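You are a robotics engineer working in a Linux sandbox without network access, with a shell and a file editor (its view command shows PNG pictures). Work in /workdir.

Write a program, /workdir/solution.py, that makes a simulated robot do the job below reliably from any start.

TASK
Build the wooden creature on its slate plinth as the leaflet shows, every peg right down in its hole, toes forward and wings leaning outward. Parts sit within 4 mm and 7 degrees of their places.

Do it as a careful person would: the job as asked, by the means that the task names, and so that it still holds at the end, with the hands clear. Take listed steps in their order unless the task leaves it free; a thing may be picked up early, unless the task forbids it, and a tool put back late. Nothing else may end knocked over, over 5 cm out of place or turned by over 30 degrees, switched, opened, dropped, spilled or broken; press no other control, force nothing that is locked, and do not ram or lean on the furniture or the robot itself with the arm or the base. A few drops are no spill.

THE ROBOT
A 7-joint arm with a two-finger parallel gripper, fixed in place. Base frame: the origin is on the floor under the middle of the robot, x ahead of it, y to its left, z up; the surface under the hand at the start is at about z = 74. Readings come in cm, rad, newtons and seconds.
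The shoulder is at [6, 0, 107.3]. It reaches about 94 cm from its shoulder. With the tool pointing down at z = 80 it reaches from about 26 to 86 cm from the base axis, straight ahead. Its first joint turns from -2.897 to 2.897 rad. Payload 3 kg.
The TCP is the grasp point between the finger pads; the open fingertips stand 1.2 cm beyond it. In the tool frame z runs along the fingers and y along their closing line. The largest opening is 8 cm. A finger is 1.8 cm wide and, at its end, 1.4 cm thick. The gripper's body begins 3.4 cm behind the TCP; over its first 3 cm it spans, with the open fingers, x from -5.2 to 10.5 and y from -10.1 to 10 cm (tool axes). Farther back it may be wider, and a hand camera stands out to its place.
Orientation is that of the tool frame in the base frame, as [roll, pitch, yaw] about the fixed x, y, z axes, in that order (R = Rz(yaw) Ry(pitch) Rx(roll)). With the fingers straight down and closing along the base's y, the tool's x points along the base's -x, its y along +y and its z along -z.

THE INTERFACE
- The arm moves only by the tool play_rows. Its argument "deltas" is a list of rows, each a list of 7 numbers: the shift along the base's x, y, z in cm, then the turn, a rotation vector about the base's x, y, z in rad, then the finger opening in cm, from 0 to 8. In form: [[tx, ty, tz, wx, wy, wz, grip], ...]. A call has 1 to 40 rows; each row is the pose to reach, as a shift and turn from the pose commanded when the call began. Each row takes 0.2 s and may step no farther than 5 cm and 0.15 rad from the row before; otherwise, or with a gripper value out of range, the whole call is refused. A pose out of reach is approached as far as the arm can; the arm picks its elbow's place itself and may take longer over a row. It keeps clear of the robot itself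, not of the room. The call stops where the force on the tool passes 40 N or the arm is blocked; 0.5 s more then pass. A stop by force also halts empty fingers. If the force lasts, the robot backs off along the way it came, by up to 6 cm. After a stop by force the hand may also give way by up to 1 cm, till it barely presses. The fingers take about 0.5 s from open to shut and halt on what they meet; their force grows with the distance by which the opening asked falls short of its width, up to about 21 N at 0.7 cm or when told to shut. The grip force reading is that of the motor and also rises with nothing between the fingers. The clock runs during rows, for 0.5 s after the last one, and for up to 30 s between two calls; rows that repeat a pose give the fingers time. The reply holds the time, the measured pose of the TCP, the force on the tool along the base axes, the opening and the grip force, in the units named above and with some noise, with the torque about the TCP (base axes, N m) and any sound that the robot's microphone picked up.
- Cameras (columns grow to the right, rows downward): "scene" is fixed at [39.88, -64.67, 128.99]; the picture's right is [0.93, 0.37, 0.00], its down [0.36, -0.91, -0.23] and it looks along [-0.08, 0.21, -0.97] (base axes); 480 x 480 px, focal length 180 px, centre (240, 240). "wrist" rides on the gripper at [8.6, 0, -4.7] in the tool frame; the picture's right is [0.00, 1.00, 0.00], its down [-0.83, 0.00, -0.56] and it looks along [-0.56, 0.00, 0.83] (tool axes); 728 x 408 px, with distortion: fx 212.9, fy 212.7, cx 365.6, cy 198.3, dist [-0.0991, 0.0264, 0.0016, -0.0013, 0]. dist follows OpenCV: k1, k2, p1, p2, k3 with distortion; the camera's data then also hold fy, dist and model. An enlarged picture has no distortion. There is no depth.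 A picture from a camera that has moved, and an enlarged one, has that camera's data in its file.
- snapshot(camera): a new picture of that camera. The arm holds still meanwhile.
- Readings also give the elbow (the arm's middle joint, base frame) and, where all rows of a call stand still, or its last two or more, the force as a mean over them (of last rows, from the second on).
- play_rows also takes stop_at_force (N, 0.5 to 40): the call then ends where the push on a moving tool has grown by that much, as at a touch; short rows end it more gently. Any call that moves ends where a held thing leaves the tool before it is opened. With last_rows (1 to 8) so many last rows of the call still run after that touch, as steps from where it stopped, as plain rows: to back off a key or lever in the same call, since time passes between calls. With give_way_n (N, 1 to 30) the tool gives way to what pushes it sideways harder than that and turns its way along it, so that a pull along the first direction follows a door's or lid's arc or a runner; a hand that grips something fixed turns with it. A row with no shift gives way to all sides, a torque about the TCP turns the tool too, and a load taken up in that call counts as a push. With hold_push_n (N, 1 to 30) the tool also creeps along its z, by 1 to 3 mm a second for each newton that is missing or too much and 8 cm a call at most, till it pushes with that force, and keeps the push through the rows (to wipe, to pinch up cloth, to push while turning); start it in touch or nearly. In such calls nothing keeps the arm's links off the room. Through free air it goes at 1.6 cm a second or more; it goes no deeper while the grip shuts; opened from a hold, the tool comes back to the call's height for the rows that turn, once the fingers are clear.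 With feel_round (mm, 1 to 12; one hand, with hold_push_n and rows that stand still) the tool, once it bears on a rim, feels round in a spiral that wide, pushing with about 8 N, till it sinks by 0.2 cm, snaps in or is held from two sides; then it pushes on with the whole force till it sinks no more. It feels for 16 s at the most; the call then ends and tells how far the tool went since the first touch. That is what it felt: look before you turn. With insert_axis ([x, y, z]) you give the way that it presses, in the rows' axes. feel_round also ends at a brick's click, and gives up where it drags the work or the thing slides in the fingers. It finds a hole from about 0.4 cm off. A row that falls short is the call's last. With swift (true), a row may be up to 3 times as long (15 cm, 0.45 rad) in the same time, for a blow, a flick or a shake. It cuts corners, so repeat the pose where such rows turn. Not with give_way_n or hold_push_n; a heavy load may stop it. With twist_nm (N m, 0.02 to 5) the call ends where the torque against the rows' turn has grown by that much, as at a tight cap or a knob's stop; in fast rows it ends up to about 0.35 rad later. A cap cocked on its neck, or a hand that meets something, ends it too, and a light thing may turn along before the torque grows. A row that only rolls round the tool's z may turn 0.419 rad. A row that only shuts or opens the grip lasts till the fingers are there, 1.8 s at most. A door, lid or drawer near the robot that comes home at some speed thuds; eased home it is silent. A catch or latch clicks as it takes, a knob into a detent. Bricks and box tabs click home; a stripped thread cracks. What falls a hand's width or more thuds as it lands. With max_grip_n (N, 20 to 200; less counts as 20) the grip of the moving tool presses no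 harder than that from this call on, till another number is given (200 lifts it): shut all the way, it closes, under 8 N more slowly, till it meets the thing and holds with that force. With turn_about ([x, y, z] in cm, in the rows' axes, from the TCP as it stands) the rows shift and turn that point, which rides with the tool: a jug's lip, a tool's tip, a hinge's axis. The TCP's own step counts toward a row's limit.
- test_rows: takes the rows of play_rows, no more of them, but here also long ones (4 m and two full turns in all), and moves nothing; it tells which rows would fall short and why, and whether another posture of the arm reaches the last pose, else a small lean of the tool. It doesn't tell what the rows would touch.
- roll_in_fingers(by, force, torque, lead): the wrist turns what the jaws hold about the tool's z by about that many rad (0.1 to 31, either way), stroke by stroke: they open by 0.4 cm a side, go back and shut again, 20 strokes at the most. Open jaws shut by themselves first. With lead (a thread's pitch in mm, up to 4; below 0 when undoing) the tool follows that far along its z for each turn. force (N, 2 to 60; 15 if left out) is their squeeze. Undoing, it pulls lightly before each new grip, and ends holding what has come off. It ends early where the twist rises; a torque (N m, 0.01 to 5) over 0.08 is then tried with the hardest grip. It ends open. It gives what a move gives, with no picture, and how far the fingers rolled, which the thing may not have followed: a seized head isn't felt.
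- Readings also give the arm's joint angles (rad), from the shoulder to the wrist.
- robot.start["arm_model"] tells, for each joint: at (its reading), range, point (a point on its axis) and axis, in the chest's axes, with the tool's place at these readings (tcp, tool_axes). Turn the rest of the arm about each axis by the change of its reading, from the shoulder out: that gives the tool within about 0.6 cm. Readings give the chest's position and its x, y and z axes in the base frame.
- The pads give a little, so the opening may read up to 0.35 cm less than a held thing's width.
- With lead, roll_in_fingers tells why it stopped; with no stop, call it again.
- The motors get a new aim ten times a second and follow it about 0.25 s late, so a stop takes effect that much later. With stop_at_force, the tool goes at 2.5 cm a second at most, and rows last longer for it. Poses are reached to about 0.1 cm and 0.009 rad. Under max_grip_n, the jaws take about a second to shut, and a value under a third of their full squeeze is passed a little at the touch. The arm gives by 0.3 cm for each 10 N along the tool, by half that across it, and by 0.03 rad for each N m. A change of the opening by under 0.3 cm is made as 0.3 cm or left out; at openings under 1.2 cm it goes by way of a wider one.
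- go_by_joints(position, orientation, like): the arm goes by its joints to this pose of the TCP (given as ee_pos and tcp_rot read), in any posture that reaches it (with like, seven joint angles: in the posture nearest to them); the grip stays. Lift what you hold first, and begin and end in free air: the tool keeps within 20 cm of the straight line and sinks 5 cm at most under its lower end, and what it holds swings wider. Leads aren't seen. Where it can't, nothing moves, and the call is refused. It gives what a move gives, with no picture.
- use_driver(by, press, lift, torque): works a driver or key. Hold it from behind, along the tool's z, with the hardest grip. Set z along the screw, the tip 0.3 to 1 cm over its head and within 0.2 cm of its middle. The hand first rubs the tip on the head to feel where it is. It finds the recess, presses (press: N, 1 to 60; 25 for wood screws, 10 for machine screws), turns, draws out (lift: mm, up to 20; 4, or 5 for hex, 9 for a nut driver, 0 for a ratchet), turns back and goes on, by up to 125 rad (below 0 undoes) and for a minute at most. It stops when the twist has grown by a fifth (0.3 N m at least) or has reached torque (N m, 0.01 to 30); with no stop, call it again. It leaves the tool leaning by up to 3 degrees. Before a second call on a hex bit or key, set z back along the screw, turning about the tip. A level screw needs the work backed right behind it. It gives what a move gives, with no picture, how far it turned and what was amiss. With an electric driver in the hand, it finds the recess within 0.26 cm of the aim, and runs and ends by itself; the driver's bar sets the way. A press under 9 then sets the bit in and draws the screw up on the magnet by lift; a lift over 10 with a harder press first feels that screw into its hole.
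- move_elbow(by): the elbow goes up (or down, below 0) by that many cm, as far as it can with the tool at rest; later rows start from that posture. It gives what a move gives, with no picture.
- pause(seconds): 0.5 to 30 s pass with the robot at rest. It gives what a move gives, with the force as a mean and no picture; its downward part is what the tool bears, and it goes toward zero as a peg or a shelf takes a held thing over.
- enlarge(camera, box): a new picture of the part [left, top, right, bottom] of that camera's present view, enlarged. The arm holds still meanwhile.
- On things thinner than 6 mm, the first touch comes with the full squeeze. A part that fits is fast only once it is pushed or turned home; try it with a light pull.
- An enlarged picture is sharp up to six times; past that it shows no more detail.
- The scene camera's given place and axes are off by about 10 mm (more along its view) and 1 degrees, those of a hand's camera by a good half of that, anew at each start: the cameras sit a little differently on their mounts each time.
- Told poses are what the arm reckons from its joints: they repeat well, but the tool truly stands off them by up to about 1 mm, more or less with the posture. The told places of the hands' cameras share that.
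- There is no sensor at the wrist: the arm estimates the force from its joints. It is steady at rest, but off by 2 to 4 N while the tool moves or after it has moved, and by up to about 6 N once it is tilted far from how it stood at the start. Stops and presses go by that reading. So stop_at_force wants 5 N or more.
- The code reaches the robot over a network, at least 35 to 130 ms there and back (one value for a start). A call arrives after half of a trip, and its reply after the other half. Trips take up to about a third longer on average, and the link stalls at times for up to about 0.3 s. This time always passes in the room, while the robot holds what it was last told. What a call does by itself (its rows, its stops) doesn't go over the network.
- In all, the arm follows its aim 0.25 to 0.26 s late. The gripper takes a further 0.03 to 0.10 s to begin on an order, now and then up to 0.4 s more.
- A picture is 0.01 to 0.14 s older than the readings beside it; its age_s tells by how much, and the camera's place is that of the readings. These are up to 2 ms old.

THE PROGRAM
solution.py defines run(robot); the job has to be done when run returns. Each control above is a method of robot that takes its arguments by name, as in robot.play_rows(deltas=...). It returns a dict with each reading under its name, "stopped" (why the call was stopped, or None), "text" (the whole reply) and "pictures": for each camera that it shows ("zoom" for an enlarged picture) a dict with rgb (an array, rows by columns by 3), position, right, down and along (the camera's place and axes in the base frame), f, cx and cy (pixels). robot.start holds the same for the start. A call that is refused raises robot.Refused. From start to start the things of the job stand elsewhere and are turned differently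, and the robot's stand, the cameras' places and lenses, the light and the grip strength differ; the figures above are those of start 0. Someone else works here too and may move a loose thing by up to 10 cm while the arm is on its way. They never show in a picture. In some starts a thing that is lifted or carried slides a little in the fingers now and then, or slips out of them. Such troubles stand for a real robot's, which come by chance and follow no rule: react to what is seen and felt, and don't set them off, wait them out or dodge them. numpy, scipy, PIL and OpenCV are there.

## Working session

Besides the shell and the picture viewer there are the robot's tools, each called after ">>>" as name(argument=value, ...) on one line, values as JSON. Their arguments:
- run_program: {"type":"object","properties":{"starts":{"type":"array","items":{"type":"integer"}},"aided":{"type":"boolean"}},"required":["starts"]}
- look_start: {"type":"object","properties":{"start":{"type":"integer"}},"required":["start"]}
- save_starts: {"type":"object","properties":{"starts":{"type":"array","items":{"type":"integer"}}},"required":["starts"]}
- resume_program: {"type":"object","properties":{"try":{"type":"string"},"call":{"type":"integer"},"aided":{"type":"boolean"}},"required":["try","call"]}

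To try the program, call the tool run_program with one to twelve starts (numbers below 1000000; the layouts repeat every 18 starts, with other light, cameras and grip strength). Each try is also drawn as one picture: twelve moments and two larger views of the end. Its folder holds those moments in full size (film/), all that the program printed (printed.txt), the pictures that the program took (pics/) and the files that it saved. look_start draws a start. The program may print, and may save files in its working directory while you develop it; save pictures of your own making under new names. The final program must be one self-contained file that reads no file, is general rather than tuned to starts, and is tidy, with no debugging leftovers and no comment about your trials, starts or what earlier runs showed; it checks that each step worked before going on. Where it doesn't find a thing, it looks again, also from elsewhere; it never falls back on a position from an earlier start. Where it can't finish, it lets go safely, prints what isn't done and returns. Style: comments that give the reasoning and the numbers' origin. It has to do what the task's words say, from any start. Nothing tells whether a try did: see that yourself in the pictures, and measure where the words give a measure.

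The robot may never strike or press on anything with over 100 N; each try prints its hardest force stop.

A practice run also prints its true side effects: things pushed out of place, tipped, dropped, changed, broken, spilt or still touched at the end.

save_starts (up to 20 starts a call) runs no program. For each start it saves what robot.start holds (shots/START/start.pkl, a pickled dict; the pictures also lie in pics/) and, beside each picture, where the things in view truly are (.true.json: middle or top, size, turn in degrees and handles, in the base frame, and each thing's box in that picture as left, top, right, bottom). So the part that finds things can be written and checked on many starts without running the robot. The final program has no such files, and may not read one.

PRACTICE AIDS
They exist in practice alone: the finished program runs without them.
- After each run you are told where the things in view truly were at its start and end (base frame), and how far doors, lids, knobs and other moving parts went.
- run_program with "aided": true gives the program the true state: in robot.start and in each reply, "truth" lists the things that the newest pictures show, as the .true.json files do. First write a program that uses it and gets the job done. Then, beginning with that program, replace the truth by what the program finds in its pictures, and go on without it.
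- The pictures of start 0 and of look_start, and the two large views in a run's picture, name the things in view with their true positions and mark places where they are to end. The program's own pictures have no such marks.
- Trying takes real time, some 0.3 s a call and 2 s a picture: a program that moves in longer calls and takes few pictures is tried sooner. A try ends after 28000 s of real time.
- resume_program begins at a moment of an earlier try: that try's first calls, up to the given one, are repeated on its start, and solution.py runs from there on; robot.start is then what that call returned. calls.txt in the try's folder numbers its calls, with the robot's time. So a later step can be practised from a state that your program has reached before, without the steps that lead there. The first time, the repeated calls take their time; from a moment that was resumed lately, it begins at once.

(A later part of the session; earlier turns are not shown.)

```bash
cd /workdir/dev/src && cat 80_handling.py 90_run.py
```

```text
# ---------------------------------------------------------------------------- taking and setting parts

def offset(T, goal):
    """How far a pose is from a goal, in the goal's axes: shift and turn."""
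    D = inverse(goal) @ T
    return D[:3, 3], turn_vector(D[:3, :3])


def show(T, goal): return np.round(offset(T, goal)[0], 2).tolist(), np.round(offset(T, goal)[1], 3).tolist()  # DEV


class Hand:
    """One move of a part: taking it, measuring how it lies in the fingers, and setting it in or down."""

    def __init__(self, shop, thing, move):
        self.shop, self.arm, self.camera, self.thing, self.move = shop, shop.arm, shop.camera, thing, move
        self.shape, self.heights = thing.shape, shop.heights(without=thing)
        self.width, self.touched, self.near_creature = move.width, False, False
        self.spare = 0.0 if move.firm else spare(self.shape, move.into)

    def holds(self):
        return self.arm.load and self.arm.opening > max(self.width - 0.5, self.width / 2)

    def widest(self, tool, width):
        """The widest useful opening for which there is room beside the part."""
        way = [tool @ pose((0, 0, -back)) for back in (0, 1, 2, 4)]
        narrowest = width + 2 * GAP
        room = min(self.heights.gripper_room(way, narrowest).min(), 0.25)
        return next((opening for opening in np.minimum(width + np.array([1.6, 1.2, 0.9]), 8)
                     if self.heights.gripper_room(way, opening + 0.2).min() >= max(room, 0.05)), narrowest)

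    def backed_off(self, tool, opening):
        """The pose along the fingers from which the hand is free to go straight up."""
        way = [tool @ pose((0, 0, -back)) for back in np.arange(1, 12.0)]
        clear = np.cumprod(self.heights.gripper_room(way, opening) > 0) > 0
        room = np.minimum(self.shop.heights().gripper_room(way, opening), 0.5) * clear
        return way[2 + room[2:].argmax()]

    def take(self, views):
        thing, arm, on_part = self.thing, self.arm, self.move.on_part
        tool = thing.T @ on_part
        opening = self.widest(tool, self.width)
        arm.set_grip(opening)
        arm.travel(self.backed_off(tool, opening), self.shop.heights(), [tool])
        view, others = self.camera.shoot(thing.middle, self.shape.radius + 1), self.shop.things(without=thing)
        # Someone may have moved the part while the arm was on its way.
        seen, agree = fit(self.shape, thing.T, [view], others, (0.2, 0.1), (0.1, 0.1, 0.05, 0.02, 0.02, 0.03))
        log("  before grasp", round(agree, 2), show(seen, thing.T))  # DEV
        if in_sight(view, self.shape, thing.T, others) and (agree < 0.4 or apart(seen, thing.T)[0] > 0.4):
            raise Trouble(f"the {self.shape.name} is no longer where it was")
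        thing.T = self.shop.refit(thing, [*views, view], others, (0.1,))[1].T
        tool, self.touched = thing.T @ on_part, True
        if not (arm.move(tool @ pose((0, 0, -2)), 0.5, stop_at_force=7) and arm.move(tool, 0.3, stop_at_force=7)):
            # The fingertips may touch the table a little early.
            if apart(arm.T, tool)[0] > 0.2:
                raise Trouble(f"the fingers met something on their way to the {self.shape.name}")
        else:
            arm.settle(tool)
        log("  at grasp", show(arm.T, tool), arm.force)  # DEV
        held = inverse(arm.T) @ thing.T
        arm.set_grip(0)
        log("  shut", arm.opening, round(self.width, 2), arm.force)  # DEV
        globals().get("GRASPS", []).append((len(globals().get("REC", self).__dict__.get("log", [])), self.shape.name, self.move.dev, held, arm.T, arm.opening, self.width))  # DEV
        if not (-0.45 if self.move.firm else -0.3 * self.width) < arm.opening - self.width < 0.3:
            raise Trouble(f"the fingers did not close on the {self.shape.name} as they should")
        # The pads centre the part and square it up; along them it stays where it was.
        squared = inverse(on_part)
        squared[[0, 2], 3] += (held @ on_part)[[0, 2], 3]
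        arm.load, self.width = Thing(self.shape, squared), arm.opening
        up, rise = (thing.T[:3, 2], self.shape.peg_length + 0.8) if thing.into else (EZ, 1.5)
        thing.into = None
        if not arm.move(shifted(arm.T, rise * up), 0.3, stop_at_force=20):
            raise Trouble(f"the {self.shape.name} did not come up freely")
        self.look()

    def look(self, centre=None, field=0.0):
        """Finds how the part lies in the fingers, and gives the picture.

        Held by broad faces, it can only shift along the pads and turn about the closing line.
        """
        arm, prior = self.arm, self.arm.T @ self.arm.load.T
        if not self.holds():
            raise Trouble(f"the {self.shape.name} slipped out of the fingers")
        view = self.camera.shoot(carry(prior, self.shape.middle) if centre is None else centre, max(self.shape.radius + 1, field))
        others, self.thing.T = self.shop.things(without=self.thing), prior
        if not in_sight(view, self.shape, prior, others):
            log("  in hand: hidden")  # DEV
            return view
        askew = np.array([0, 1, 0, 1, 0, 1]) * (not self.move.firm or self.shape in WINGS and self.width > 1)
        T, agree = fit(self.shape, prior, [view], others, (0.25, 0.15, 0.1),
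                       (0.1, 0.04, 0.1, 0.015, 0.025, 0.015) + 0.06 * askew, frame=arm.T)
        log("  in hand", round(agree, 2), show(T @ inverse(prior) @ arm.T, arm.T), arm.opening)  # DEV
        if agree < 0.9:
            # It may have slid. If so, that will have been mostly down or up, for weight and pushes act that way.
            closing = arm.T[:3, 1]
            aside = unit(np.cross(closing, -EZ))
            down = np.cross(aside, closing)
            frame = pose(arm.T[:3, 3], np.c_[aside, closing, down])
            starts = [shifted(turned_about(prior, turn(angle * closing), arm.T[:3, 3]), x * aside + z * down) for x, z, angle in (
                (0, 0.4, 0), (0, 0.9, 0), (0, -0.5, 0), (0.5, 0.2, 0), (-0.5, 0.2, 0), (0, 0.2, 0.2), (0, 0.2, -0.2))]
            if agree < 0.5:
                starts += [turned_about(prior, turn(angle * axis), arm.T[:3, 3]) for angle in (0.5, -0.5, 0.25, -0.25) for axis in arm.T[:3, :3].T]
            slid = [fit(self.shape, start, [view], others, (0.5, 0.25, 0.15, 0.1),
                        (0.25, 0.05, 0.8, 0.02, 0.1, 0.02) + 0.15 * askew, prior, frame) for start in starts]
            best = max(slid, key=lambda s: s[1])
            log("  slid?", round(best[1], 2), show(best[0] @ inverse(prior) @ frame, frame), "TAKEN" * (best[1] > agree + 0.08))  # DEV
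            if best[1] > agree + 0.08:
                T, agree = best
        if agree < 0.3:
            raise Trouble(f"the {self.shape.name} is not in the fingers as it should be")
        arm.load.T, self.thing.T = inverse(arm.T) @ T, T
        return view

    def tool_for(self, T):
        return T @ inverse(self.arm.load.T)

    def aim(self, goal, bearer):
        """Sees the part and the hole in one picture, so that the camera's errors fall out; gives the goal anew."""
        view = self.look(carry(goal, (0, 0, 2)), 5)
        others = self.shop.things(without=bearer)
        if not in_sight(view, bearer.shape, bearer.T, others):
            log("  bearer: hidden")  # DEV
            return goal
        T, agree = fit(bearer.shape, bearer.T, [view], others, (0.25, 0.15, 0.1), (0.1, 0.1, 0.07, 0.005, 0.005, 0.01), frame=self.move.goal)
        log("  bearer", round(agree, 2), show(T @ inverse(bearer.T) @ self.move.goal, self.move.goal))  # DEV
        if agree < 0.3:
            raise Trouble(f"the {bearer.shape.name} is not where it was")
        return T @ inverse(bearer.T) @ self.move.goal

    def set_in(self):
        arm, depth, goal = self.arm, self.shape.peg_length, self.move.goal
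        up, self.near_creature = goal[:3, 2], not self.move.into.takes
        arm.travel(self.tool_for(shifted(goal, (depth + 0.8) * up)), self.heights, [self.tool_for(goal)])
        for spiral in (3, 5, 9):
            goal = self.aim(goal, self.move.into)
            tip = carry(arm.load.T, (0, 0, -depth))
            arm.move(self.tool_for(shifted(goal, (depth + 0.3) * up)), 0.3, stop_at_force=10)
            arm.settle(self.tool_for(shifted(goal, (depth + 0.3) * up)), tip)
            log("  over hole", show(arm.T @ arm.load.T, goal), arm.force)  # DEV
            # It takes some 6 N for a peg's chamfer to lead the arm aside.
            arm.move(shifted(arm.T, -(offset(arm.T @ arm.load.T, goal)[0][2] + 0.05) * up), 0.1, stop_at_force=10)
            log("  down", show(arm.T @ arm.load.T, goal), arm.force, (arm.stopped or "")[:30])  # DEV
            if offset(arm.T @ arm.load.T, goal)[0][2] > 0.15:
                arm.play([arm.T] * 2, hold_push_n=8, feel_round=spiral, insert_axis=(-up).tolist())
                log("  felt", show(arm.T @ arm.load.T, goal), arm.force, (arm.stopped or "")[:300])  # DEV
            self.look()
            log("  seen", show(self.thing.T, goal))  # DEV
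            if offset(self.thing.T, goal)[0][2] < 0.4 * depth:
                self.thing.into = self.move.into
                return self.let_go()
            arm.move(shifted(arm.T, 0.6 * up), 0.3)
            arm.move(self.tool_for(shifted(goal, (depth + 0.8) * up)), 0.3)
        raise Trouble(f"the {self.shape.name} does not go into its hole")

    def set_down(self):
        arm, goal = self.arm, self.move.goal
        arm.travel(self.tool_for(shifted(goal, 1.5 * EZ)), self.heights, [self.tool_for(goal)])
        self.look()
        goal = shifted(goal, -self.spare * EZ)
        arm.move(self.tool_for(shifted(goal, 0.03 * EZ)), 0.15, stop_at_force=5)
        log("  laid", show(arm.T @ arm.load.T, goal), arm.force, (arm.stopped or "")[:30])  # DEV
        self.thing.T = goal
        self.let_go()

    def put_away(self, spot):
        """Lowers the part onto a free spot just as it is held."""
        arm = self.arm
        R = turn((radial(spot) - radial(arm.T[:3, 3])) * EZ) @ turn_onto(arm.T[:3, 2], -EZ) @ arm.T[:3, :3]
        drop = max(1.4, -carry(pose(R=R) @ arm.load.T, self.shape.corners)[:, 2].min())
        arm.travel(pose(spot + (drop + 3) * EZ, R), self.heights)
        arm.move(pose(spot + drop * EZ, R), 0.2, stop_at_force=5)
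        self.thing.T = arm.T @ arm.load.T
        self.let_go()

    def let_go(self):
        arm = self.arm
        opening = self.widest(arm.T, arm.opening + 0.15)
        arm.load = None
        arm.set_grip(opening)
        log("  opened", arm.opening, arm.force)  # DEV
        arm.move(self.backed_off(arm.T, opening), 0.4, stop_at_force=10)


# ---------------------------------------------------------------------------- the job

def log(*a): print(f"[{len(REC.log) if 'REC' in globals() else 0}]", *a, file=LOG, flush=True)  # DEV
LOG = open("log.txt", "w") if "OFFLINE" not in globals() else sys.stdout  # DEV


class Builder:
    def __init__(self, shop):
        self.shop, self.arm, self.router = shop, shop.arm, Router(shop)
        self.hand, self.checked = None, set()

    def open_seats(self):
        """What is left to do, step by step."""
        filled = [thing.seat for thing in self.shop.parts]
        return [left for left in ([seat for seat in step if seat not in filled] for step in STEPS) if left]

    def goal(self, seat):
        """The seat's part, its pose there, and what bears it."""
        shape, bearer, place = seat
        bearer = next(thing for thing in self.shop.things() if thing.shape is bearer and (thing.seat or bearer is PLINTH))
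        return shape, bearer.T @ pose(place), bearer

    def inspect(self, thing):
        """Looks at a loose part closely; gives the views."""
        shop = self.shop
        views, others = shop.close_views(thing.middle, thing.shape.radius + 1.5), shop.things(without=thing)
        shapes = [shape for shape in WINGS if shape in shop.lacking([t for t in shop.parts if t.seat])] if thing.shape in WINGS else [thing.shape]
        # The ruff's outline repeats every 30 degrees, but its square hole does not.
        spins = (0, -1, 1) if thing.shape is RUFF and not thing.into else (0,)
        fits = shop.recognise(shapes, thing.middle, views, others,
                              [Thing(thing.shape, thing.T @ pose(R=turn(k * np.pi / 6 * EZ)), thing.into) for k in spins])
        log("inspect", thing.shape.name, len(views), [(t.shape.name, round(float(s), 2)) for s, t in fits])  # DEV
        if not fits or fits[0][0] < 0.5:
            shop.parts.remove(thing)
            raise Trouble(f"the {thing.shape.name} is not where it was")
        seen = shop.refit(fits[0][1], views, others, (0.15, 0.1))[1]
        log("  moved by", show(seen.T, thing.T), seen.middle.round(2))  # DEV
        if seen.shape is not thing.shape:       # from afar the wings may be taken for one another
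            shop.parts = [other for other in shop.parts if other.shape is not seen.shape]
        thing.shape, thing.T, thing.into = seen.shape, seen.T, seen.into
        return views

    def check_seat(self, thing, seat):
        """Measures how a part sits, with the hand away; it counts as built in if it is right down."""
        shop, goal = self.shop, self.goal(seat)[1]
        if thing.shape is HORN:
            goal = pose(goal[:3, 3], turn_onto(thing.T[:3, 2], goal[:3, 2]) @ thing.T[:3, :3])
        views = shop.close_views(carry(goal, thing.shape.middle), max(thing.shape.radius + 1, 4))
        thing.T, agree = max((fit(thing.shape, start, views, shop.things(without=thing), (0.4, 0.25, 0.15, 0.1),
                                  (0.3, 0.3, 0.6, 0.1, 0.1, 0.1), frame=start) for start in (goal, thing.T)), key=lambda f: f[1])
        log("SEAT", thing.shape.name, len(views), round(agree, 2), show(thing.T, goal))  # DEV
        shift, lean = offset(thing.T, goal)
        thing.seat = seat if agree > 0.4 and shift[2] < 0.2 and np.linalg.norm(lean[:2]) < 0.1 else None

    def move(self, thing, views, move):
        log("MOVE", thing.shape.name, move.dev)  # DEV
        if not np.isfinite(move.cost):
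            raise Trouble(f"there is no way to take the {thing.shape.name} to its seat")
        self.hand = Hand(self.shop, thing, move)
        self.hand.take(views)
        self.hand.set_in() if move.into else self.hand.set_down()
        self.hand = None

    def install(self, thing, seat):
        """Takes the part to its seat, in as many moves as it needs."""
        for _ in range(8):
            views = self.inspect(thing)
            shape, goal, bearer = self.goal(seat)
            if thing.shape is not shape:
                return
            move = self.router.plan(thing, goal, bearer, self.shop.heights(without=thing))
            other = self.router.in_the_way_of(thing) if move.risk > 4 else None
            if other:
                log("in the way of", shape.name, move.dev, "is", other.shape.name)  # DEV
                self.set_aside(other, holders=False)
                continue
            self.move(thing, views, move)
            if thing.into is bearer:
                return self.check_seat(thing, seat)

    def foresee(self, thing):
        """A loose part's goal, what is to bear it, and the heights as they will be by its turn."""
        creature, standing = {PLINTH: self.shop.plinth}, []
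        for step in STEPS:
            for shape, bearer, place in step:
                if shape is thing.shape:
                    earlier = [built for built, its_step in standing if its_step is not step]
                    return creature[bearer].T @ pose(place), creature[bearer], self.shop.heights(without=thing).plus(earlier)
                creature[shape] = Thing(shape, creature[bearer].T @ pose(place))
                standing.append((creature[shape], step))

    def set_aside(self, thing, holders=True):
        """Moves a part to a holder or a free spot from which it can be taken when its turn comes."""
        views = self.inspect(thing)
        self.move(thing, views, self.router.plan(thing, *self.foresee(thing), self.shop.heights(without=thing), holders))

    def make_way(self, thing):
        """Sets a part aside now if the creature would later keep the arm from it."""
        (goal, bearer, later), now = self.foresee(thing), self.shop.heights(without=thing)
        if self.router.gets_harder(thing, now, later):
            waiting, early = (self.router.plan(thing, goal, bearer, later, heights).cost for heights in (None, now))
            log("make way?", thing.shape.name, round(waiting, 1), round(early, 1))  # DEV
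            if early < waiting - 0.5:
                self.set_aside(thing)

    def free_hand(self):
        """Puts down what the fingers still hold and withdraws them."""
        arm, hand = self.arm, self.hand
        if hand.touched:
            self.router.failed.append((hand.shape, hand.move.on_part))
        if hand.holds():
            arm.move(shifted(arm.T, 2.6 * EZ), 0.3, stop_at_force=20)
            hand.put_away(self.router.free_spot(hand.thing, hand.heights))
        else:
            if arm.load:    # it has fallen, so it is to be looked for below
                hand.thing.T, arm.load = pose((*arm.T[:2, 3], MAT)), None
            if arm.grip == 0:
                arm.set_grip(arm.opening + 1)
            arm.move(arm.T @ pose((0, 0, -3)), 0.4, stop_at_force=15)
        self.hand = None

    def review(self):
        """Looks the creature over from the top down. A part that bears nothing and no longer sits right is to be redone."""
        shop = self.shop
        built = sorted((thing for thing in shop.parts if thing.seat), key=lambda thing: -KIT.index(thing.shape))
        views = shop.close_views(np.mean([thing.middle for thing in built], 0), 11) if built else []
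        for thing in built:
            if not any(other.seat and thing.shape in (other.seat[1], *UNDER.get(other.shape, ())) for other in built):
                T, agree = fit(thing.shape, thing.T, views, shop.things(without=thing), (0.25, 0.15), (0.2, 0.2, 0.2, 0.03, 0.03, 0.03))
                log("review", thing.shape.name, round(agree, 2), show(T, thing.T))  # DEV
                if agree < 0.5 or apart(T, thing.T)[0] > 0.2:
                    self.check_seat(thing, thing.seat)

    def next_job(self):
        """The next part to handle and its seat; no seat if it is only to be checked for lying in the way."""
        shop, seats = self.shop, self.open_seats()[0]
        if any(shape in shop.lacking(shop.parts) for shape, _, _ in seats):
            shop.search()
        loose = [thing for thing in shop.parts if not thing.seat]
        for thing in loose:
            if thing not in self.checked and all(thing.shape is not seat[0] for seat in seats):
                return thing, None
        due = [thing for thing in loose if any(thing.shape is seat[0] for seat in seats)]
        if not due:
            raise Trouble(f"the {seats[0][0].name} is not to be found")
        k, thing = self.router.first_of([self.goal(seat) for seat in seats], due)
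        return thing, seats[k]

    def build(self):
        """Works until all is built and reviewed. After a setback, it frees the hand and looks around anew."""
        shop, setbacks, upset, thing = self.shop, 0, False, None
        while setbacks < 25:
            try:
                if not shop.calibrated:
                    shop.find_plinth()
                elif upset:
                    near_creature = self.hand and self.hand.near_creature
                    if self.hand:
                        self.free_hand()
                    if near_creature:
                        shop.follow_plinth()
                        self.review()
                    shop.search(thing and thing.middle)
                upset, thing = False, None
                snapshot(self)  # DEV
                if not self.open_seats():
                    self.review()
                    if not self.open_seats():
                        return
                thing, seat = self.next_job()
                if seat:
                    self.install(thing, seat)
                    setbacks += not thing.seat
                else:
                    self.checked.add(thing)
                    self.make_way(thing)
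            except (Trouble, self.arm.robot.Refused) as trouble:
                log("TROUBLE", trouble)  # DEV
                print("Setback:", trouble)
                setbacks, upset = setbacks + 1, True
                if setbacks > 9: return  # DEV

    def withdraw(self):
        """Lets go of what is still held, low over whatever is below, and takes the hand up and away."""
        arm = self.arm
        if self.hand and self.hand.holds():
            try:
                self.free_hand()
            except (Trouble, arm.robot.Refused):
                arm.move(pose((*arm.T[:2, 3], TABLE), arm.T[:3, :3]), 0.5, stop_at_force=6)
                self.hand.let_go()
        arm.load = None
        if self.shop.calibrated:
            arm.go_up(self.shop.heights())


def snapshot(b): "REC" in globals() and REC.snapshot(b)  # DEV
def run(robot):
    builder = Builder(Workshop(robot))
    builder.build()
    try:
        builder.withdraw()
    except (Trouble, robot.Refused) as trouble:
        print("The hand could not be withdrawn:", trouble)
    left = [seat[0].name for step in builder.open_seats() for seat in step]
    print(f"Not built in: {', '.join(left)}." if left else "The creature is built.")
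```

```bash
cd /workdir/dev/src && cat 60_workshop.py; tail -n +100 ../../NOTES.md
```

```text
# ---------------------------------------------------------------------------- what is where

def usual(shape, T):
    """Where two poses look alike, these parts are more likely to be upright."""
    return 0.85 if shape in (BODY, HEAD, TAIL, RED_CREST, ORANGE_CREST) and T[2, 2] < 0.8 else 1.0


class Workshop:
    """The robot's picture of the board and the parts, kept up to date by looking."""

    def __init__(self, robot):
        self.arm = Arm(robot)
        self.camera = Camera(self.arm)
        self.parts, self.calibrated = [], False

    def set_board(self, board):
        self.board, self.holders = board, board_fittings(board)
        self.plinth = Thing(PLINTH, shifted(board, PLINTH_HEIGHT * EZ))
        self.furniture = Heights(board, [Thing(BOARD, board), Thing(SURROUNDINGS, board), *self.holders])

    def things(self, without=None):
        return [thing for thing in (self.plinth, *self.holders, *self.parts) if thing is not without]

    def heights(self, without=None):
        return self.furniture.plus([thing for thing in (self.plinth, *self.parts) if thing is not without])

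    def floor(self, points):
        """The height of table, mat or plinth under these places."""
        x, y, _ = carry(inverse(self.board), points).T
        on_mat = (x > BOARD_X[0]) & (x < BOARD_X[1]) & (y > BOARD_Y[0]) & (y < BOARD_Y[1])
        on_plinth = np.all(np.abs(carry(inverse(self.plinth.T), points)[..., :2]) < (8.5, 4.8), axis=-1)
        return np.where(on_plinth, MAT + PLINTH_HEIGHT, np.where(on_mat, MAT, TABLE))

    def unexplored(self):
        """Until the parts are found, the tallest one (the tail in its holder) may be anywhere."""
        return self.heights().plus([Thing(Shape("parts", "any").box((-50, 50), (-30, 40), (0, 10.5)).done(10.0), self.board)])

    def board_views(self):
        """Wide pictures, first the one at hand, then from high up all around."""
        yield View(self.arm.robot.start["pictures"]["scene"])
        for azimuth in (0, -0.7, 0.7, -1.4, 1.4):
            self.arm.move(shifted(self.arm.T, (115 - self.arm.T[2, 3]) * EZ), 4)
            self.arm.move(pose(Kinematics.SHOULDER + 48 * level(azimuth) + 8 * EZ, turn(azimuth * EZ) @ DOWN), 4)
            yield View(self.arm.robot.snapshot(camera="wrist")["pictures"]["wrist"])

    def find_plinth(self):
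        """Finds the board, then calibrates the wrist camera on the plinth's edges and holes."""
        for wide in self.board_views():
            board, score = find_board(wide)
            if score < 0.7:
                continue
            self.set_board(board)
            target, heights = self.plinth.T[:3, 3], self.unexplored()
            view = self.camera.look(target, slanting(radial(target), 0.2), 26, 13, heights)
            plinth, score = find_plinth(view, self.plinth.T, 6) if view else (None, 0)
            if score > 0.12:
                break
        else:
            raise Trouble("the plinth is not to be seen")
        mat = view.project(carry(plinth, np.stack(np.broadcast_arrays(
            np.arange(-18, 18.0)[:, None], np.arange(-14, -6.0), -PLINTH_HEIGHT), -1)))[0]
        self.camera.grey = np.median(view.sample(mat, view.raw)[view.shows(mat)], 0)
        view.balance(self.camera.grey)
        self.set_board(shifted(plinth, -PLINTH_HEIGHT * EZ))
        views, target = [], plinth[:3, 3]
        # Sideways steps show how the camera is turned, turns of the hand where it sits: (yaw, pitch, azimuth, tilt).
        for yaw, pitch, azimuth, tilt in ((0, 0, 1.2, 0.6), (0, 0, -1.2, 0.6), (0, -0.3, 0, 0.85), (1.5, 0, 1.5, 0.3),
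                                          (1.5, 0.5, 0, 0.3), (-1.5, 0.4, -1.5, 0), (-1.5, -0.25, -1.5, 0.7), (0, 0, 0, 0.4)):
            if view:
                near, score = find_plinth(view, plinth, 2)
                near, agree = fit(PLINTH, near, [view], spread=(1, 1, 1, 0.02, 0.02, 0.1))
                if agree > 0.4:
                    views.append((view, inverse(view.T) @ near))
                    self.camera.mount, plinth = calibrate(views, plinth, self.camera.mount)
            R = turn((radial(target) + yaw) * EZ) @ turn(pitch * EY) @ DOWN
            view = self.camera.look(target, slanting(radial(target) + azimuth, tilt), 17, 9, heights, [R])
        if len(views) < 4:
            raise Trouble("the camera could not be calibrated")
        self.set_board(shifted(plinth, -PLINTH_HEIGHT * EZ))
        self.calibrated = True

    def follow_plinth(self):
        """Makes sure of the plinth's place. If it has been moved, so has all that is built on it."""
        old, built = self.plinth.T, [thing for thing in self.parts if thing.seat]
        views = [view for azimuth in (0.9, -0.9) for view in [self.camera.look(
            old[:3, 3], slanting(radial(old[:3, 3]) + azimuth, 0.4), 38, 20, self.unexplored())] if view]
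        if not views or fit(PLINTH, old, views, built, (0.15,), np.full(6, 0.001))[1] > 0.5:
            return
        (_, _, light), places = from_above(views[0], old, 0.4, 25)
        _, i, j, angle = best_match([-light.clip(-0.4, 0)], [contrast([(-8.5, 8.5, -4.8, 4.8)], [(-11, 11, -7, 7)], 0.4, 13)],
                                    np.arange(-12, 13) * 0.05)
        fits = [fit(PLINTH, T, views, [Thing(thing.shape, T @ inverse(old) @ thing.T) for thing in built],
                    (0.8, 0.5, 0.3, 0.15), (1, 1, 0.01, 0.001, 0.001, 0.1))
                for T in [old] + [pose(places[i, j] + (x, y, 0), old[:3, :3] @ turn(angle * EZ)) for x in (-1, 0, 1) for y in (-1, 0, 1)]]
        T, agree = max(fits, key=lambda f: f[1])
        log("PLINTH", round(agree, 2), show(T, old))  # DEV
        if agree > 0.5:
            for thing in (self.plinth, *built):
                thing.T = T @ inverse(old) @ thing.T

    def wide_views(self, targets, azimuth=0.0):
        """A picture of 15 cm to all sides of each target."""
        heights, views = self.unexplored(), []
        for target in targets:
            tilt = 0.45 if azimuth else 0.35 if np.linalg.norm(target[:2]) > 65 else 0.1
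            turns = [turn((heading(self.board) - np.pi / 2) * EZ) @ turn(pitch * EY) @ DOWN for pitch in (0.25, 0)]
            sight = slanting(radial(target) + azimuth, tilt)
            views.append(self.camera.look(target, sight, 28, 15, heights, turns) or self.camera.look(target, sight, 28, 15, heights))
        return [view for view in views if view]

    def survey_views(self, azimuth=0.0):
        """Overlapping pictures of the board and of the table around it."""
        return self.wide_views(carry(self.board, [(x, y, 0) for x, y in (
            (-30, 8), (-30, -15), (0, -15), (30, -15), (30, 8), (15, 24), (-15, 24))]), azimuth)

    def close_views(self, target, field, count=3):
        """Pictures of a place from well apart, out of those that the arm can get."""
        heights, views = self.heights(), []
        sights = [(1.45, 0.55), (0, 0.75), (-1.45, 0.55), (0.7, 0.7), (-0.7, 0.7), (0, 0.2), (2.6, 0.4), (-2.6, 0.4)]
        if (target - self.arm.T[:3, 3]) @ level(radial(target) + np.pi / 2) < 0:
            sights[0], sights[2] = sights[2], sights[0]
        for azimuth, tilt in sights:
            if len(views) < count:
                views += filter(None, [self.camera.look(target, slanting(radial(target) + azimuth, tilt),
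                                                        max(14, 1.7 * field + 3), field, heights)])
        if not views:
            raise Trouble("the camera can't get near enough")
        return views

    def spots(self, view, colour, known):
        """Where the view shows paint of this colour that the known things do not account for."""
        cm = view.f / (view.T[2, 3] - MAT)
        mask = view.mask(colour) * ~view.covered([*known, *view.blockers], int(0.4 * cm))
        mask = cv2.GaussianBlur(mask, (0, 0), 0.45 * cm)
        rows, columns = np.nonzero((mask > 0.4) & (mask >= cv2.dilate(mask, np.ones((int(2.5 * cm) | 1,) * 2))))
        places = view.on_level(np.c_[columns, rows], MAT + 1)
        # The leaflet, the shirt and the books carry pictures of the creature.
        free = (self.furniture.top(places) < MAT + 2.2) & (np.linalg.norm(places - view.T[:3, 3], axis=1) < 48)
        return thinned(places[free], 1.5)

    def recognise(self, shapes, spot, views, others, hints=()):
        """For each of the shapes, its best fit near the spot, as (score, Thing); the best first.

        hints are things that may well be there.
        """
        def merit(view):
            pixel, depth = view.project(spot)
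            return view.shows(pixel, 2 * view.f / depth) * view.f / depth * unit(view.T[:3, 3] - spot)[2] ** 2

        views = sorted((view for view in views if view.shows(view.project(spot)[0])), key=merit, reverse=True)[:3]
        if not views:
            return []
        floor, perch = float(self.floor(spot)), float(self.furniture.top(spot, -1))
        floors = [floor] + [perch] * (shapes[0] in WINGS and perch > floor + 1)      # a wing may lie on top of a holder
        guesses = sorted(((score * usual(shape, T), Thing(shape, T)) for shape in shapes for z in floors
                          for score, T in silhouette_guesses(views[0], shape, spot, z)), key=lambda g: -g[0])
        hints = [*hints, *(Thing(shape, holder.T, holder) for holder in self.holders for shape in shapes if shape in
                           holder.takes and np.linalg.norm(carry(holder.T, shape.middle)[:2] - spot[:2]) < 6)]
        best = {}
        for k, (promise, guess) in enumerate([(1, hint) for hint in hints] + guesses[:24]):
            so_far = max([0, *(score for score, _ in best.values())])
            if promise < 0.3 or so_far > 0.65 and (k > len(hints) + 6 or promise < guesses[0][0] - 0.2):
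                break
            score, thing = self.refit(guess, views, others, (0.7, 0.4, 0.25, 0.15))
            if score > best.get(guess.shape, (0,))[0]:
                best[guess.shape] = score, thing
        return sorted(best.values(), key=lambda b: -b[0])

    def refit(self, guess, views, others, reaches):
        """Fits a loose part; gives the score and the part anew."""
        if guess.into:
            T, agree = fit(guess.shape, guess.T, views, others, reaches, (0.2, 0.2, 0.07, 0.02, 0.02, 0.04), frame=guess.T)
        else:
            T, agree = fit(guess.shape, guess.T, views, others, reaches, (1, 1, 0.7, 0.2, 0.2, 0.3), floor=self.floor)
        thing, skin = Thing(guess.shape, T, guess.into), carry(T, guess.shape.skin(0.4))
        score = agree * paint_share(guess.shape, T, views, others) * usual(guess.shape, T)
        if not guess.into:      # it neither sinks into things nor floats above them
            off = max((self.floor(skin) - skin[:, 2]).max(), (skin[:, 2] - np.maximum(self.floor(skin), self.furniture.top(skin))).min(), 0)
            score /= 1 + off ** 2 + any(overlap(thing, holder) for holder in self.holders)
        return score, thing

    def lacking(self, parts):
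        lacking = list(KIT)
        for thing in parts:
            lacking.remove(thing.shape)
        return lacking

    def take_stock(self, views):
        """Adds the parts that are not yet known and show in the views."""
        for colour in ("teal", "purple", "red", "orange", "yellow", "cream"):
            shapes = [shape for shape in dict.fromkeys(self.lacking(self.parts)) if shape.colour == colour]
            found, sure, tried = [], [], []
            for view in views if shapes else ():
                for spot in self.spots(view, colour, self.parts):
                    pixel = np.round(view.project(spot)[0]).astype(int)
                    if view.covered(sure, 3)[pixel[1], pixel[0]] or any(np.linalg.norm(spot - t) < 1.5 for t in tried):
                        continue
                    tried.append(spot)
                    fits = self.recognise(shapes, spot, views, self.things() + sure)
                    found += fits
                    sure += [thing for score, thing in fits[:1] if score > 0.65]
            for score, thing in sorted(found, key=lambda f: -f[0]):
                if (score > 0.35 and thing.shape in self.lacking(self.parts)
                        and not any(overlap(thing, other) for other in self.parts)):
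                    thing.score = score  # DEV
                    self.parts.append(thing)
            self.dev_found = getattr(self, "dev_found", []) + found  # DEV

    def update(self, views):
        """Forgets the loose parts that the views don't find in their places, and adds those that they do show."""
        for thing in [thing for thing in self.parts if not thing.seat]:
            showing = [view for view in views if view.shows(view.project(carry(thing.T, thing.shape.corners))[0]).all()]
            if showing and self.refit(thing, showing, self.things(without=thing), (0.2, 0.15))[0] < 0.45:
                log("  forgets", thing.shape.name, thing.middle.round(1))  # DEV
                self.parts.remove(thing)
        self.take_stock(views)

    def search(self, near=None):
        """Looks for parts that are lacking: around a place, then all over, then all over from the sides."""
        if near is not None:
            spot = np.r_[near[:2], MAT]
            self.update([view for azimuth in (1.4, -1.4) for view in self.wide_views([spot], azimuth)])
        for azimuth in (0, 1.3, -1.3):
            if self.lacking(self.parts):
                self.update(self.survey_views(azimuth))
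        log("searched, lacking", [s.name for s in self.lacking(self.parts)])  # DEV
```

```bash
cd /workdir/dev/src && cat 30_vision.py
```

```text
# ---------------------------------------------------------------------------- pictures

def ramp(x, low, high):
    return np.clip((x - low) / (high - low), 0, 1)


def tint(rgb):
    """Redness, blueness and lightness of colours that are scaled so that the grey mat reads 100."""
    r, g, b = np.moveaxis(np.log(np.maximum(rgb, 0) + 10), -1, 0)
    return r - g, b - g, (r + g + b) / 3 - np.log(110)


def likeness(colour, rgb):
    """From 0 to 1, how much pixels look like a paint. The ramps lie between the paints' measured tints."""
    red, blue, light = tint(rgb)
    if colour == "teal":
        return ramp(-red, 0.2, 0.45)
    if colour == "purple":
        return ramp(blue, 0.15, 0.35) * ramp(red, 0.03, 0.15)
    if colour == "yellow":
        return ramp(-blue, 0.6, 0.85) * ramp(-red, -0.42, -0.3)
    if colour == "orange":
        return ramp(red - blue, 0.95, 1.25) * ramp(red, 0.3, 0.42) * ramp(-blue - 0.7 * red, 0.0, 0.2)
    if colour == "red":
        return ramp(red, 0.65, 0.9)
    if colour in ("peg", "holder"):
        return ramp(red - blue, 0.15, 0.35) * ramp(-red, -0.9, -0.7) * ramp(-blue, 0.0, 0.1)
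    if colour == "cream":
        return ramp(red - blue, 0.05, 0.14) * ramp(-red, -0.3, -0.2) * ramp(-blue, 0.0, 0.06)
    if colour == "grey":
        return ramp(-np.hypot(red, blue), -0.22, -0.1)
    return np.ones_like(light)


class View:
    """A picture as an ideal pinhole camera would have taken it, and that camera's pose."""

    def __init__(self, picture, mount=np.eye(4), grey=(130, 130, 130), blockers=()):
        self.f, self.centre = picture["f"], np.array([picture["cx"], picture["cy"]]) - 0.5
        self.raw = picture["rgb"]
        if picture.get("dist") is not None:
            lens = np.array([[self.f, 0, self.centre[0]], [0, picture["fy"], self.centre[1]], [0, 0, 1]])
            ideal = lens.copy()
            ideal[1, 1] = self.f
            self.raw = cv2.undistort(self.raw, lens, np.asarray(picture["dist"], float), None, ideal)
        self.size = np.array(self.raw.shape[1::-1])
        axes = Rotation.from_matrix(np.c_[picture["right"], picture["down"], picture["along"]]).as_matrix()
        self.told = pose(picture["position"], axes)
        self.T = self.told @ mount
        self.blockers = list(blockers)      # the gripper, and what it holds
        self.balance(grey)

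    def balance(self, grey):
        self.rgb = cv2.GaussianBlur(self.raw.astype(np.float32), (0, 0), 0.7) * (100 / np.float32(grey))
        self.masks = {}

    def project(self, points, T=None):
        """Pixels and depths."""
        T = self.T if T is None else T
        local = (points - T[:3, 3]) @ T[:3, :3]
        depth = np.maximum(local[..., 2], 0.5)
        return self.centre + self.f * local[..., :2] / depth[..., None], depth

    def on_level(self, pixels, z):
        ray = np.insert((np.asarray(pixels) - self.centre) / self.f, 2, 1, axis=-1) @ self.T[:3, :3].T
        return self.T[:3, 3] + ray * ((z - self.T[2, 3]) / np.minimum(ray[..., 2:], -1e-3))

    def shows(self, pixels, border=2):
        return np.all((pixels > border) & (pixels < self.size - 1 - border), axis=-1)

    def sample(self, pixels, image=None):
        pixels = pixels.astype(np.float32)
        return cv2.remap(self.rgb if image is None else image, pixels[..., 0], pixels[..., 1],
                         cv2.INTER_LINEAR, borderMode=cv2.BORDER_REPLICATE)

    def mask(self, colour):
        if colour not in self.masks:
            like = likeness(colour, self.rgb)
            if colour == "cream":   # its hue is nearly the table's, but it holds more blue than what is around it
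                size = int(2.2 * self.f / (self.T[2, 3] - TABLE)) | 1
                blue = cv2.GaussianBlur(np.log(self.rgb[..., 2] + 10), (0, 0), 1)
                like *= ramp(cv2.morphologyEx(blue, cv2.MORPH_TOPHAT, np.ones((size, size))), 0.07, 0.17)
            self.masks[colour] = like.astype(np.float32)
        return self.masks[colour]

    def paint(self, shape):
        return self.mask(shape.colour) + (self.mask("orange") if shape is TAIL else 0)

    def outlines(self, shape, T):
        """The outlines of the shape's colours in the picture, the far ones first."""
        seen = sorted(((*self.project(carry(T, corners)), colour) for corners, colour in shape.patches),
                      key=lambda patch: -patch[1].mean())
        return [(cv2.convexHull(pixels.astype(np.float32))[:, 0], colour) for pixels, _, colour in seen]

    def covered(self, things, margin=0, bare=True):
        """The pixels that these things take up; without bare, only those with the things' main paint."""
        image = np.zeros(self.raw.shape[:2], np.uint8)
        for thing in things:
            for outline, colour in self.outlines(thing.shape, thing.T):
                cv2.fillConvexPoly(image, np.round(outline).astype(np.int32), int(bare or colour not in ("peg", "pale")))
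        return cv2.dilate(image, np.ones((2 * margin + 1,) * 2)) > 0


# ---------------------------------------------------------------------------- fitting models to edges

def in_the_way(view, shape, T, others):
    """Those of the other things that may hide a part of the shape."""
    eye, middle = view.T[:3, 3], carry(T, shape.middle)
    sight = middle - eye
    return [other for other in [*view.blockers, *others] if np.linalg.norm(
        other.middle - eye - sight * np.clip((other.middle - eye) @ sight / (sight @ sight), 0, 1)
    ) < shape.radius + other.shape.radius]


def visible_edges(view, shape, T, others=()):
    """The edge samples that the view should show: their numbers, their places, and the way outward."""
    s = shape.samples
    eye = carry(inverse(T), view.T[:3, 3])
    sight = unit(eye - s["at"])
    f1, f2 = (s["n1"] * sight).sum(1), (s["n2"] * sight).sum(1)
    outline = s["kind"] == Shape.OUTLINE
    k = np.flatnonzero(np.where(outline, f1 * f2 < 0, f1 > 0.2) & (np.abs((s["along"] * sight).sum(1)) < 0.95))
    k = k[view.shows(view.project(carry(T, s["at"][k]))[0], 6)]
    k = k[~shape.hides(eye, s["at"][k])]
    n1, n2, kind = s["n1"][k], s["n2"][k], s["kind"][k, None]
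    out = unit(np.cross(s["along"][k], sight[k]))
    out *= np.sign((out * np.where(kind == Shape.OUTLINE, n1 + n2, n2)).sum(1))[:, None]
    # A rounded edge stands back from the sharp one by its radius times this.
    back = ((n1 + n2) * out).sum(1) / np.maximum(1 + (n1 * n2).sum(1), 0.3) - 1
    at = s["at"][k] - out * (s["rounding"][k] * np.maximum(back, 0))[:, None]
    clear = np.ones(len(k), bool)
    for other in in_the_way(view, shape, T, others):
        into = inverse(other.T)
        clear &= ~other.shape.hides(carry(into, view.T[:3, 3]), carry(into @ T, at + 0.3 * sight[k]), -0.03)
    return k[clear], at[clear], out[clear]


def in_sight(view, shape, T, others):
    """Whether the view should show enough of the shape's edges (4 cm of them) to judge by."""
    return len(visible_edges(view, shape, T, others)[0]) > 26


def match_edges(view, shape, T, reach, others=()):
    """Searches across each visible edge, up to reach cm either way, for its image.

    Gives the samples' numbers and own places, the pixels found, the search directions and weights.
    """
    k, at, out = visible_edges(view, shape, T, others)
    if len(k) == 0:
        return k, at, np.zeros((0, 2)), np.zeros((0, 2)), np.zeros(0)
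    s = shape.samples
    u, depth = view.project(carry(T, at))
    along = unit(view.project(carry(T, at + 0.01 * s["along"][k]))[0] - u)
    normal = np.c_[along[:, 1], -along[:, 0]]
    normal *= np.sign((normal * (view.project(carry(T, at + 0.01 * out))[0] - u)).sum(1))[:, None]
    span = max(reach * view.f / np.median(depth), 1.5)
    step = max(0.75, span / 16)
    half = int(np.ceil(span / step))
    offsets = np.arange(-half - 4, half + 5) * step
    line = u[:, None] + offsets[None, :, None] * normal[:, None]
    rgb = sum(view.sample(line + t * along[:, None]) for t in (-1.5, 0, 1.5)) / 3
    red, blue, light = tint(rgb)

    def jump(x, d):
        return x[:, 4 + d:x.shape[1] - 4 + d] - x[:, 4 - d:x.shape[1] - 4 - d]

    kind, colour = s["kind"][k, None], s["colour"][k]
    # Shadows change lightness alone, so along outlines a change of hue counts for more.
    strength = np.where(kind == Shape.RIM, np.maximum(-jump(light, 2), 0),
                        np.sqrt(jump(red, 2) ** 2 + jump(blue, 2) ** 2 + 0.3 * jump(light, 2) ** 2))
    like = np.ones(light.shape)
    for c in set(colour):
        like[colour == c] = likeness(c, rgb[colour == c])
    painted = (colour != "any")[:, None] & (kind != Shape.RIM)
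    fits = np.where(painted, (0.1 + 0.9 * like[:, :-8]) * (1 - 0.65 * like[:, 8:]), 0.5)
    score = strength / (strength + 0.12) * fits
    best = (score * np.exp(-0.4 * (offsets[4:-4] / span) ** 2) * (1 + 0.1 * np.log(strength + 0.01))).argmax(1)
    # Blur mixes the two sides' colours, so the edge lies at the centre of the change in plain RGB.
    rows = np.arange(len(k))[:, None]
    near = rgb[rows, best[:, None] + np.arange(9)]
    slope = np.maximum((np.diff(near, axis=1) * unit(near[:, 6] - near[:, 2])[:, None]).sum(2), 0) ** 2
    slope *= np.exp(-0.5 * ((np.arange(8) - 3.5) / 2.5) ** 2)
    found = offsets[best + 4] + step * (slope @ (np.arange(8) - 3.5)) / (slope.sum(1) + 1e-6)
    return k, at, u + found[:, None] * normal, normal, ramp(score[rows[:, 0], best], 0.05, 0.3)


def fit(shape, T, views, others=(), reaches=(0.5, 0.3, 0.15, 0.1), spread=(1, 1, 1, 0.3, 0.3, 0.3), prior=None,
        frame=None, floor=None):
    """Moves a model until its edges lie on those of the views; gives its pose and the share that agrees.

    spread says how far it may be from the prior pose: shifts of the frame's origin and turns about
    it, in the frame's axes (if left out, the model's middle with the base's axes). floor gives the
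    height under points, for a thing that lies loose.
    """
    prior = T if prior is None else prior
    frame = pose(carry(prior, shape.middle)) if frame is None else frame
    axes, pivot = frame[:3, :3], carry(inverse(prior), frame[:3, 3])
    stiffness = 1 / np.square(spread)
    agree = 0.0
    for reach in reaches:
        matches = [(v, *match_edges(v, shape, T, reach, others)[1:]) for v in views]
        if sum(len(m[1]) for m in matches) < 10:
            return T, 0.0
        for _ in range(5):
            rows, errors, weights, pixels = [], [], [], []
            for view, at, found, normal, weight in matches:
                X = carry(T, at)
                u, depth = view.project(X)
                g = np.c_[normal, -(normal * (u - view.centre)).sum(1) / view.f] @ view.T[:3, :3].T
                rows.append(np.c_[g @ axes, np.cross(X - carry(T, pivot), g) @ axes])
                errors.append((normal * (found - u)).sum(1) * depth / view.f)
                weights.append(weight)
                pixels.append(depth / view.f)
            J, e, w = np.vstack(rows), np.concatenate(errors), np.concatenate(weights)
            # Neighbouring samples share their errors, so each counts as good to 0.7 mm only.
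            robust = w / (1 + (e / max(0.3 * reach, 0.03)) ** 2) ** 2 / 0.07 ** 2
            gone = np.r_[(carry(T, pivot) - frame[:3, 3]) @ axes, turn_vector(T[:3, :3] @ prior[:3, :3].T) @ axes]
            normal_matrix, pull = J.T @ (robust[:, None] * J) + np.diag(stiffness), J.T @ (robust * e) - stiffness * gone
            if floor:
                X = carry(T, shape.corners)
                gaps = X[:, 2] - floor(X)
                low = gaps < gaps.min() + 0.05
                row = np.r_[axes[2], np.cross(X[low].mean(0) - carry(T, pivot), EZ) @ axes]
                weight = 300 / (1 + (max(gaps.min(), 0) / 0.3) ** 2) ** 2      # it may lie on something else
                normal_matrix, pull = normal_matrix + weight * np.outer(row, row), pull - weight * gaps.min() * row
            x = np.linalg.solve(normal_matrix, pull)
            T = shifted(turned_about(T, turn(axes @ x[3:]), carry(T, pivot)), axes @ x[:3])
        agree = float(np.mean((w > 0.3) & (np.abs(e) < 0.045 + 0.5 * np.concatenate(pixels))))
    return T, agree


def paint_share(shape, T, views, others):
    """How well the shape's paint fills its outline (three quarters count as all) and ends there."""
    within, around = [], []
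    for view in views:
        depth = view.project(carry(T, shape.middle))[1]
        near = [other for other in in_the_way(view, shape, T, others) if other.shape.name != "holder"]
        hidden = view.covered([other for other in near if view.project(other.middle)[1] < depth])
        whole = [view.covered([Thing(shape, T), *near * beside], int(margin * view.f / depth) + 1)
                 for beside, margin in ((0, 0.7), (1, 0.1))]
        within.append(view.paint(shape)[view.covered([Thing(shape, T)], bare=False) & ~hidden])
        around.append(view.paint(shape)[whole[0] & ~whole[1]])
    within, around = (np.concatenate([*shares, [0]]).mean() for shares in (within, around))
    return min(1, within / (0.55 if shape is HORN else 0.75)) * (1 - around)


def overlap(a, b):
    """Whether a good part of one thing lies inside the other."""
    for one, other in ((a, b), (b, a)):
        if np.linalg.norm(one.middle - other.middle) < one.shape.radius + other.shape.radius:
            points = carry(inverse(other.T) @ one.T, one.shape.skin(0.4))
            if np.mean(np.any([(points @ p[:, :3].T + p[:, 3]).max(1) < 0.15 for p in other.shape.planes], 0)) > 0.2:
                return True
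    return False


# ---------------------------------------------------------------------------- finding things

def best_match(features, templates, angles):
    """Slides turned templates over feature maps of the same scale; gives score, row, column and angle.

    Each template is a function of the template's own x and y in cells; its weights add up to zero.
    """
    best = (-np.inf, 0, 0, 0)
    for angle in angles:
        score = sum(cv2.filter2D(feature.astype(np.float32), -1, template(angle).astype(np.float32))
                    for feature, template in zip(features, templates))
        best = max(best, (score.max(), *np.unravel_index(score.argmax(), score.shape), angle))
    return best


def contrast(inside, around, cell, half):
    """A template that takes the mean over some rectangles less the mean over the rest of others."""
    grid = np.stack(np.meshgrid(*[np.arange(-round(half / cell), round(half / cell) + 1) * cell] * 2, indexing="ij"), -1)

    def template(angle):
        x, y = np.moveaxis(grid @ turn(angle * EZ)[:2, :2], -1, 0)
        first, second = (np.any([(x > a) & (x < b) & (y > c) & (y < d) for a, b, c, d in boxes], 0)
                         for boxes in (inside, around))
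        return first / first.sum() - (second & ~first) / (second & ~first).sum()
    return template


def from_above(view, T, cell, half):
    """The picture laid onto the level square around T; gives its tints and the cells' places."""
    steps = np.arange(-half, half + cell / 2, cell)
    places = carry(T, np.stack(np.broadcast_arrays(steps[:, None], steps, 0.0), -1))
    pixels, depth = view.project(places)
    seen = view.shows(pixels) & (depth > 1)
    return [np.where(seen, t, np.median(t[seen]) if seen.any() else 0) for t in tint(view.sample(pixels))], places


def find_board(view):
    """The mat is less warm in hue than the table around it and has teal things on it; the plinth is darker."""
    (red, blue, light), places = from_above(view, pose((40, 0, MAT)), 1.0, 90)
    mat, plinth = (*BOARD_X, *BOARD_Y), (-8.5, 8.5, -4.8, 4.8)
    middling = ramp(blue - red - np.median(blue - red), 0.08, 0.25) * ramp(np.median(light) - light, -0.7, -0.4)
    dark = np.minimum(cv2.medianBlur(light.astype(np.float32), 5) - cv2.blur(light, (25, 25)), 0).clip(-0.3)
    score, i, j, angle = best_match((middling + 4 * ramp(-red, 0.25, 0.45), -dark),
                                    (contrast([mat], [(-43, 43, -25, 13)], 1.0, 50),
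                                     contrast([plinth], [(-12, 12, -9, 7.5)], 1.0, 50)), np.radians(np.arange(0, 360, 3)))
    return pose(places[i, j], turn(angle * EZ)), score


def find_plinth(view, near, within):
    """Looks for the four dark holes, up to some cm from where they are expected."""
    (_, _, light), places = from_above(view, near, 0.15, within + 6)
    holes = [(x - l / 2, x + l / 2, y - 0.54, y + 0.54) for x, l in ((4, 1.08), (-3.4, 1.68)) for y in (-1.5, 1.5)]
    dark = np.minimum(cv2.morphologyEx(light, cv2.MORPH_BLACKHAT, np.ones((15, 15))), 0.5)
    score, i, j, angle = best_match([dark], [contrast(holes, [(-6, 6.5, -3.3, 3.3)], 0.15, 7.5)], np.arange(-7, 8) * 0.035)
    return pose(places[i, j], near[:3, :3] @ turn(angle * EZ)), score


def calibrate(views, plinth, mount):
    """The camera's true mount and the plinth's pose that together explain all views of the plinth.

    With each view comes the plinth's pose as fitted to it alone, in the camera's frame.
    """
    matches = [match_edges(view, PLINTH, view.T @ T, 0.1)[1:] for view, T in views]

    def unpack(x):
        return pose(x[:3], turn(x[3:6])), pose(x[6:9], turn(x[9] * EZ))

    def misfit(x, scale):
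        mount, plinth = unpack(x)
        errors = []
        for (view, _), (at, found, normal, weight) in zip(views, matches):
            pixels, depth = view.project(carry(plinth, at), view.told @ mount)
            errors.append(((found - pixels) * normal).sum(1) * depth / view.f * weight)
        errors = np.concatenate(errors) / scale
        errors = scale * np.sign(errors) * np.sqrt(np.log1p(errors ** 2))       # stray matches count little
        # Weak priors: the mount is off by about 6 mm and 0.6 degrees, and the plinth stands on the mat.
        return np.r_[errors, 0.1 * x[:3], 6 * x[3:6], 3 * (x[8] - MAT - PLINTH_HEIGHT)]

    x = np.r_[mount[:3, 3], turn_vector(mount[:3, :3]), plinth[:3, 3], heading(plinth)]
    for scale in (1.0, 0.25, 0.06):
        x = least_squares(misfit, x, args=[scale]).x
    return unpack(x)


def silhouette_guesses(view, shape, spot, floor):
    """For each way the shape may lie near the spot, the poses whose outline matches the paint best, with scores."""
    centre, depth = view.project(spot)
    scale = 6 * depth / view.f                      # 6 pixels to the cm are enough for this
    half = int(6 * (1.5 * shape.radius + 2))
    crop = np.array([[scale, 0, half - scale * centre[0]], [0, scale, half - scale * centre[1]]])
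    paint, peg = (cv2.warpAffine(cv2.blur(mask, (max(1, round(1 / scale)),) * 2), crop, (2 * half + 1,) * 2)
                  for mask in (view.paint(shape), view.mask("peg")))
    guesses = []
    for down in shape.rests:
        lying = turn_onto(down, -EZ)
        best = []
        for yaw in np.arange(24) * np.pi / 12:
            R = turn(yaw * EZ) @ lying
            T = pose(spot - R @ shape.middle, R)
            T[2, 3] += floor - carry(T, shape.corners)[:, 2].min()
            outlines = [(outline * scale, colour) for outline, colour in view.outlines(shape, T)]
            corners = np.vstack([outline for outline, _ in outlines])
            corner, size = corners.min(0) - 4, np.ceil(np.ptp(corners, axis=0)).astype(int) + 9
            if size.max() > 2 * half:
                continue
            image = np.zeros(size[::-1], np.uint8)
            for outline, colour in outlines:
                cv2.fillConvexPoly(image, np.round(16 * (outline - corner)).astype(np.int32),
                                   {"peg": 1, "pale": 3}.get(colour, 2), shift=4)
            inside, pegs = image == 2, image == 1
            if inside.sum() < 20:
                continue
            ring = (cv2.dilate(image, np.ones((7, 7))) > 0) & ~inside
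            score = cv2.matchTemplate(paint, np.float32(inside / inside.sum() - ring / ring.sum()), cv2.TM_CCORR)
            if pegs.sum() > 10:
                score += 0.15 * (cv2.matchTemplate(peg, np.float32(pegs / pegs.sum()), cv2.TM_CCORR) - 0.7)
            _, top, _, place = cv2.minMaxLoc(score)
            middle = carry(T, shape.middle)
            moved = view.project(middle)[0] + (np.array(place) - crop[:, 2] - corner) / scale
            best.append((top, shifted(T, view.on_level(moved, middle[2]) - middle)))
        peaks = [g for g, before, after in zip(best, best[-1:] + best, best[1:] + best[:1])
                 if g[0] >= max(before[0], after[0])]
        guesses += sorted(peaks, key=lambda g: -g[0])[:3]
    return guesses
```

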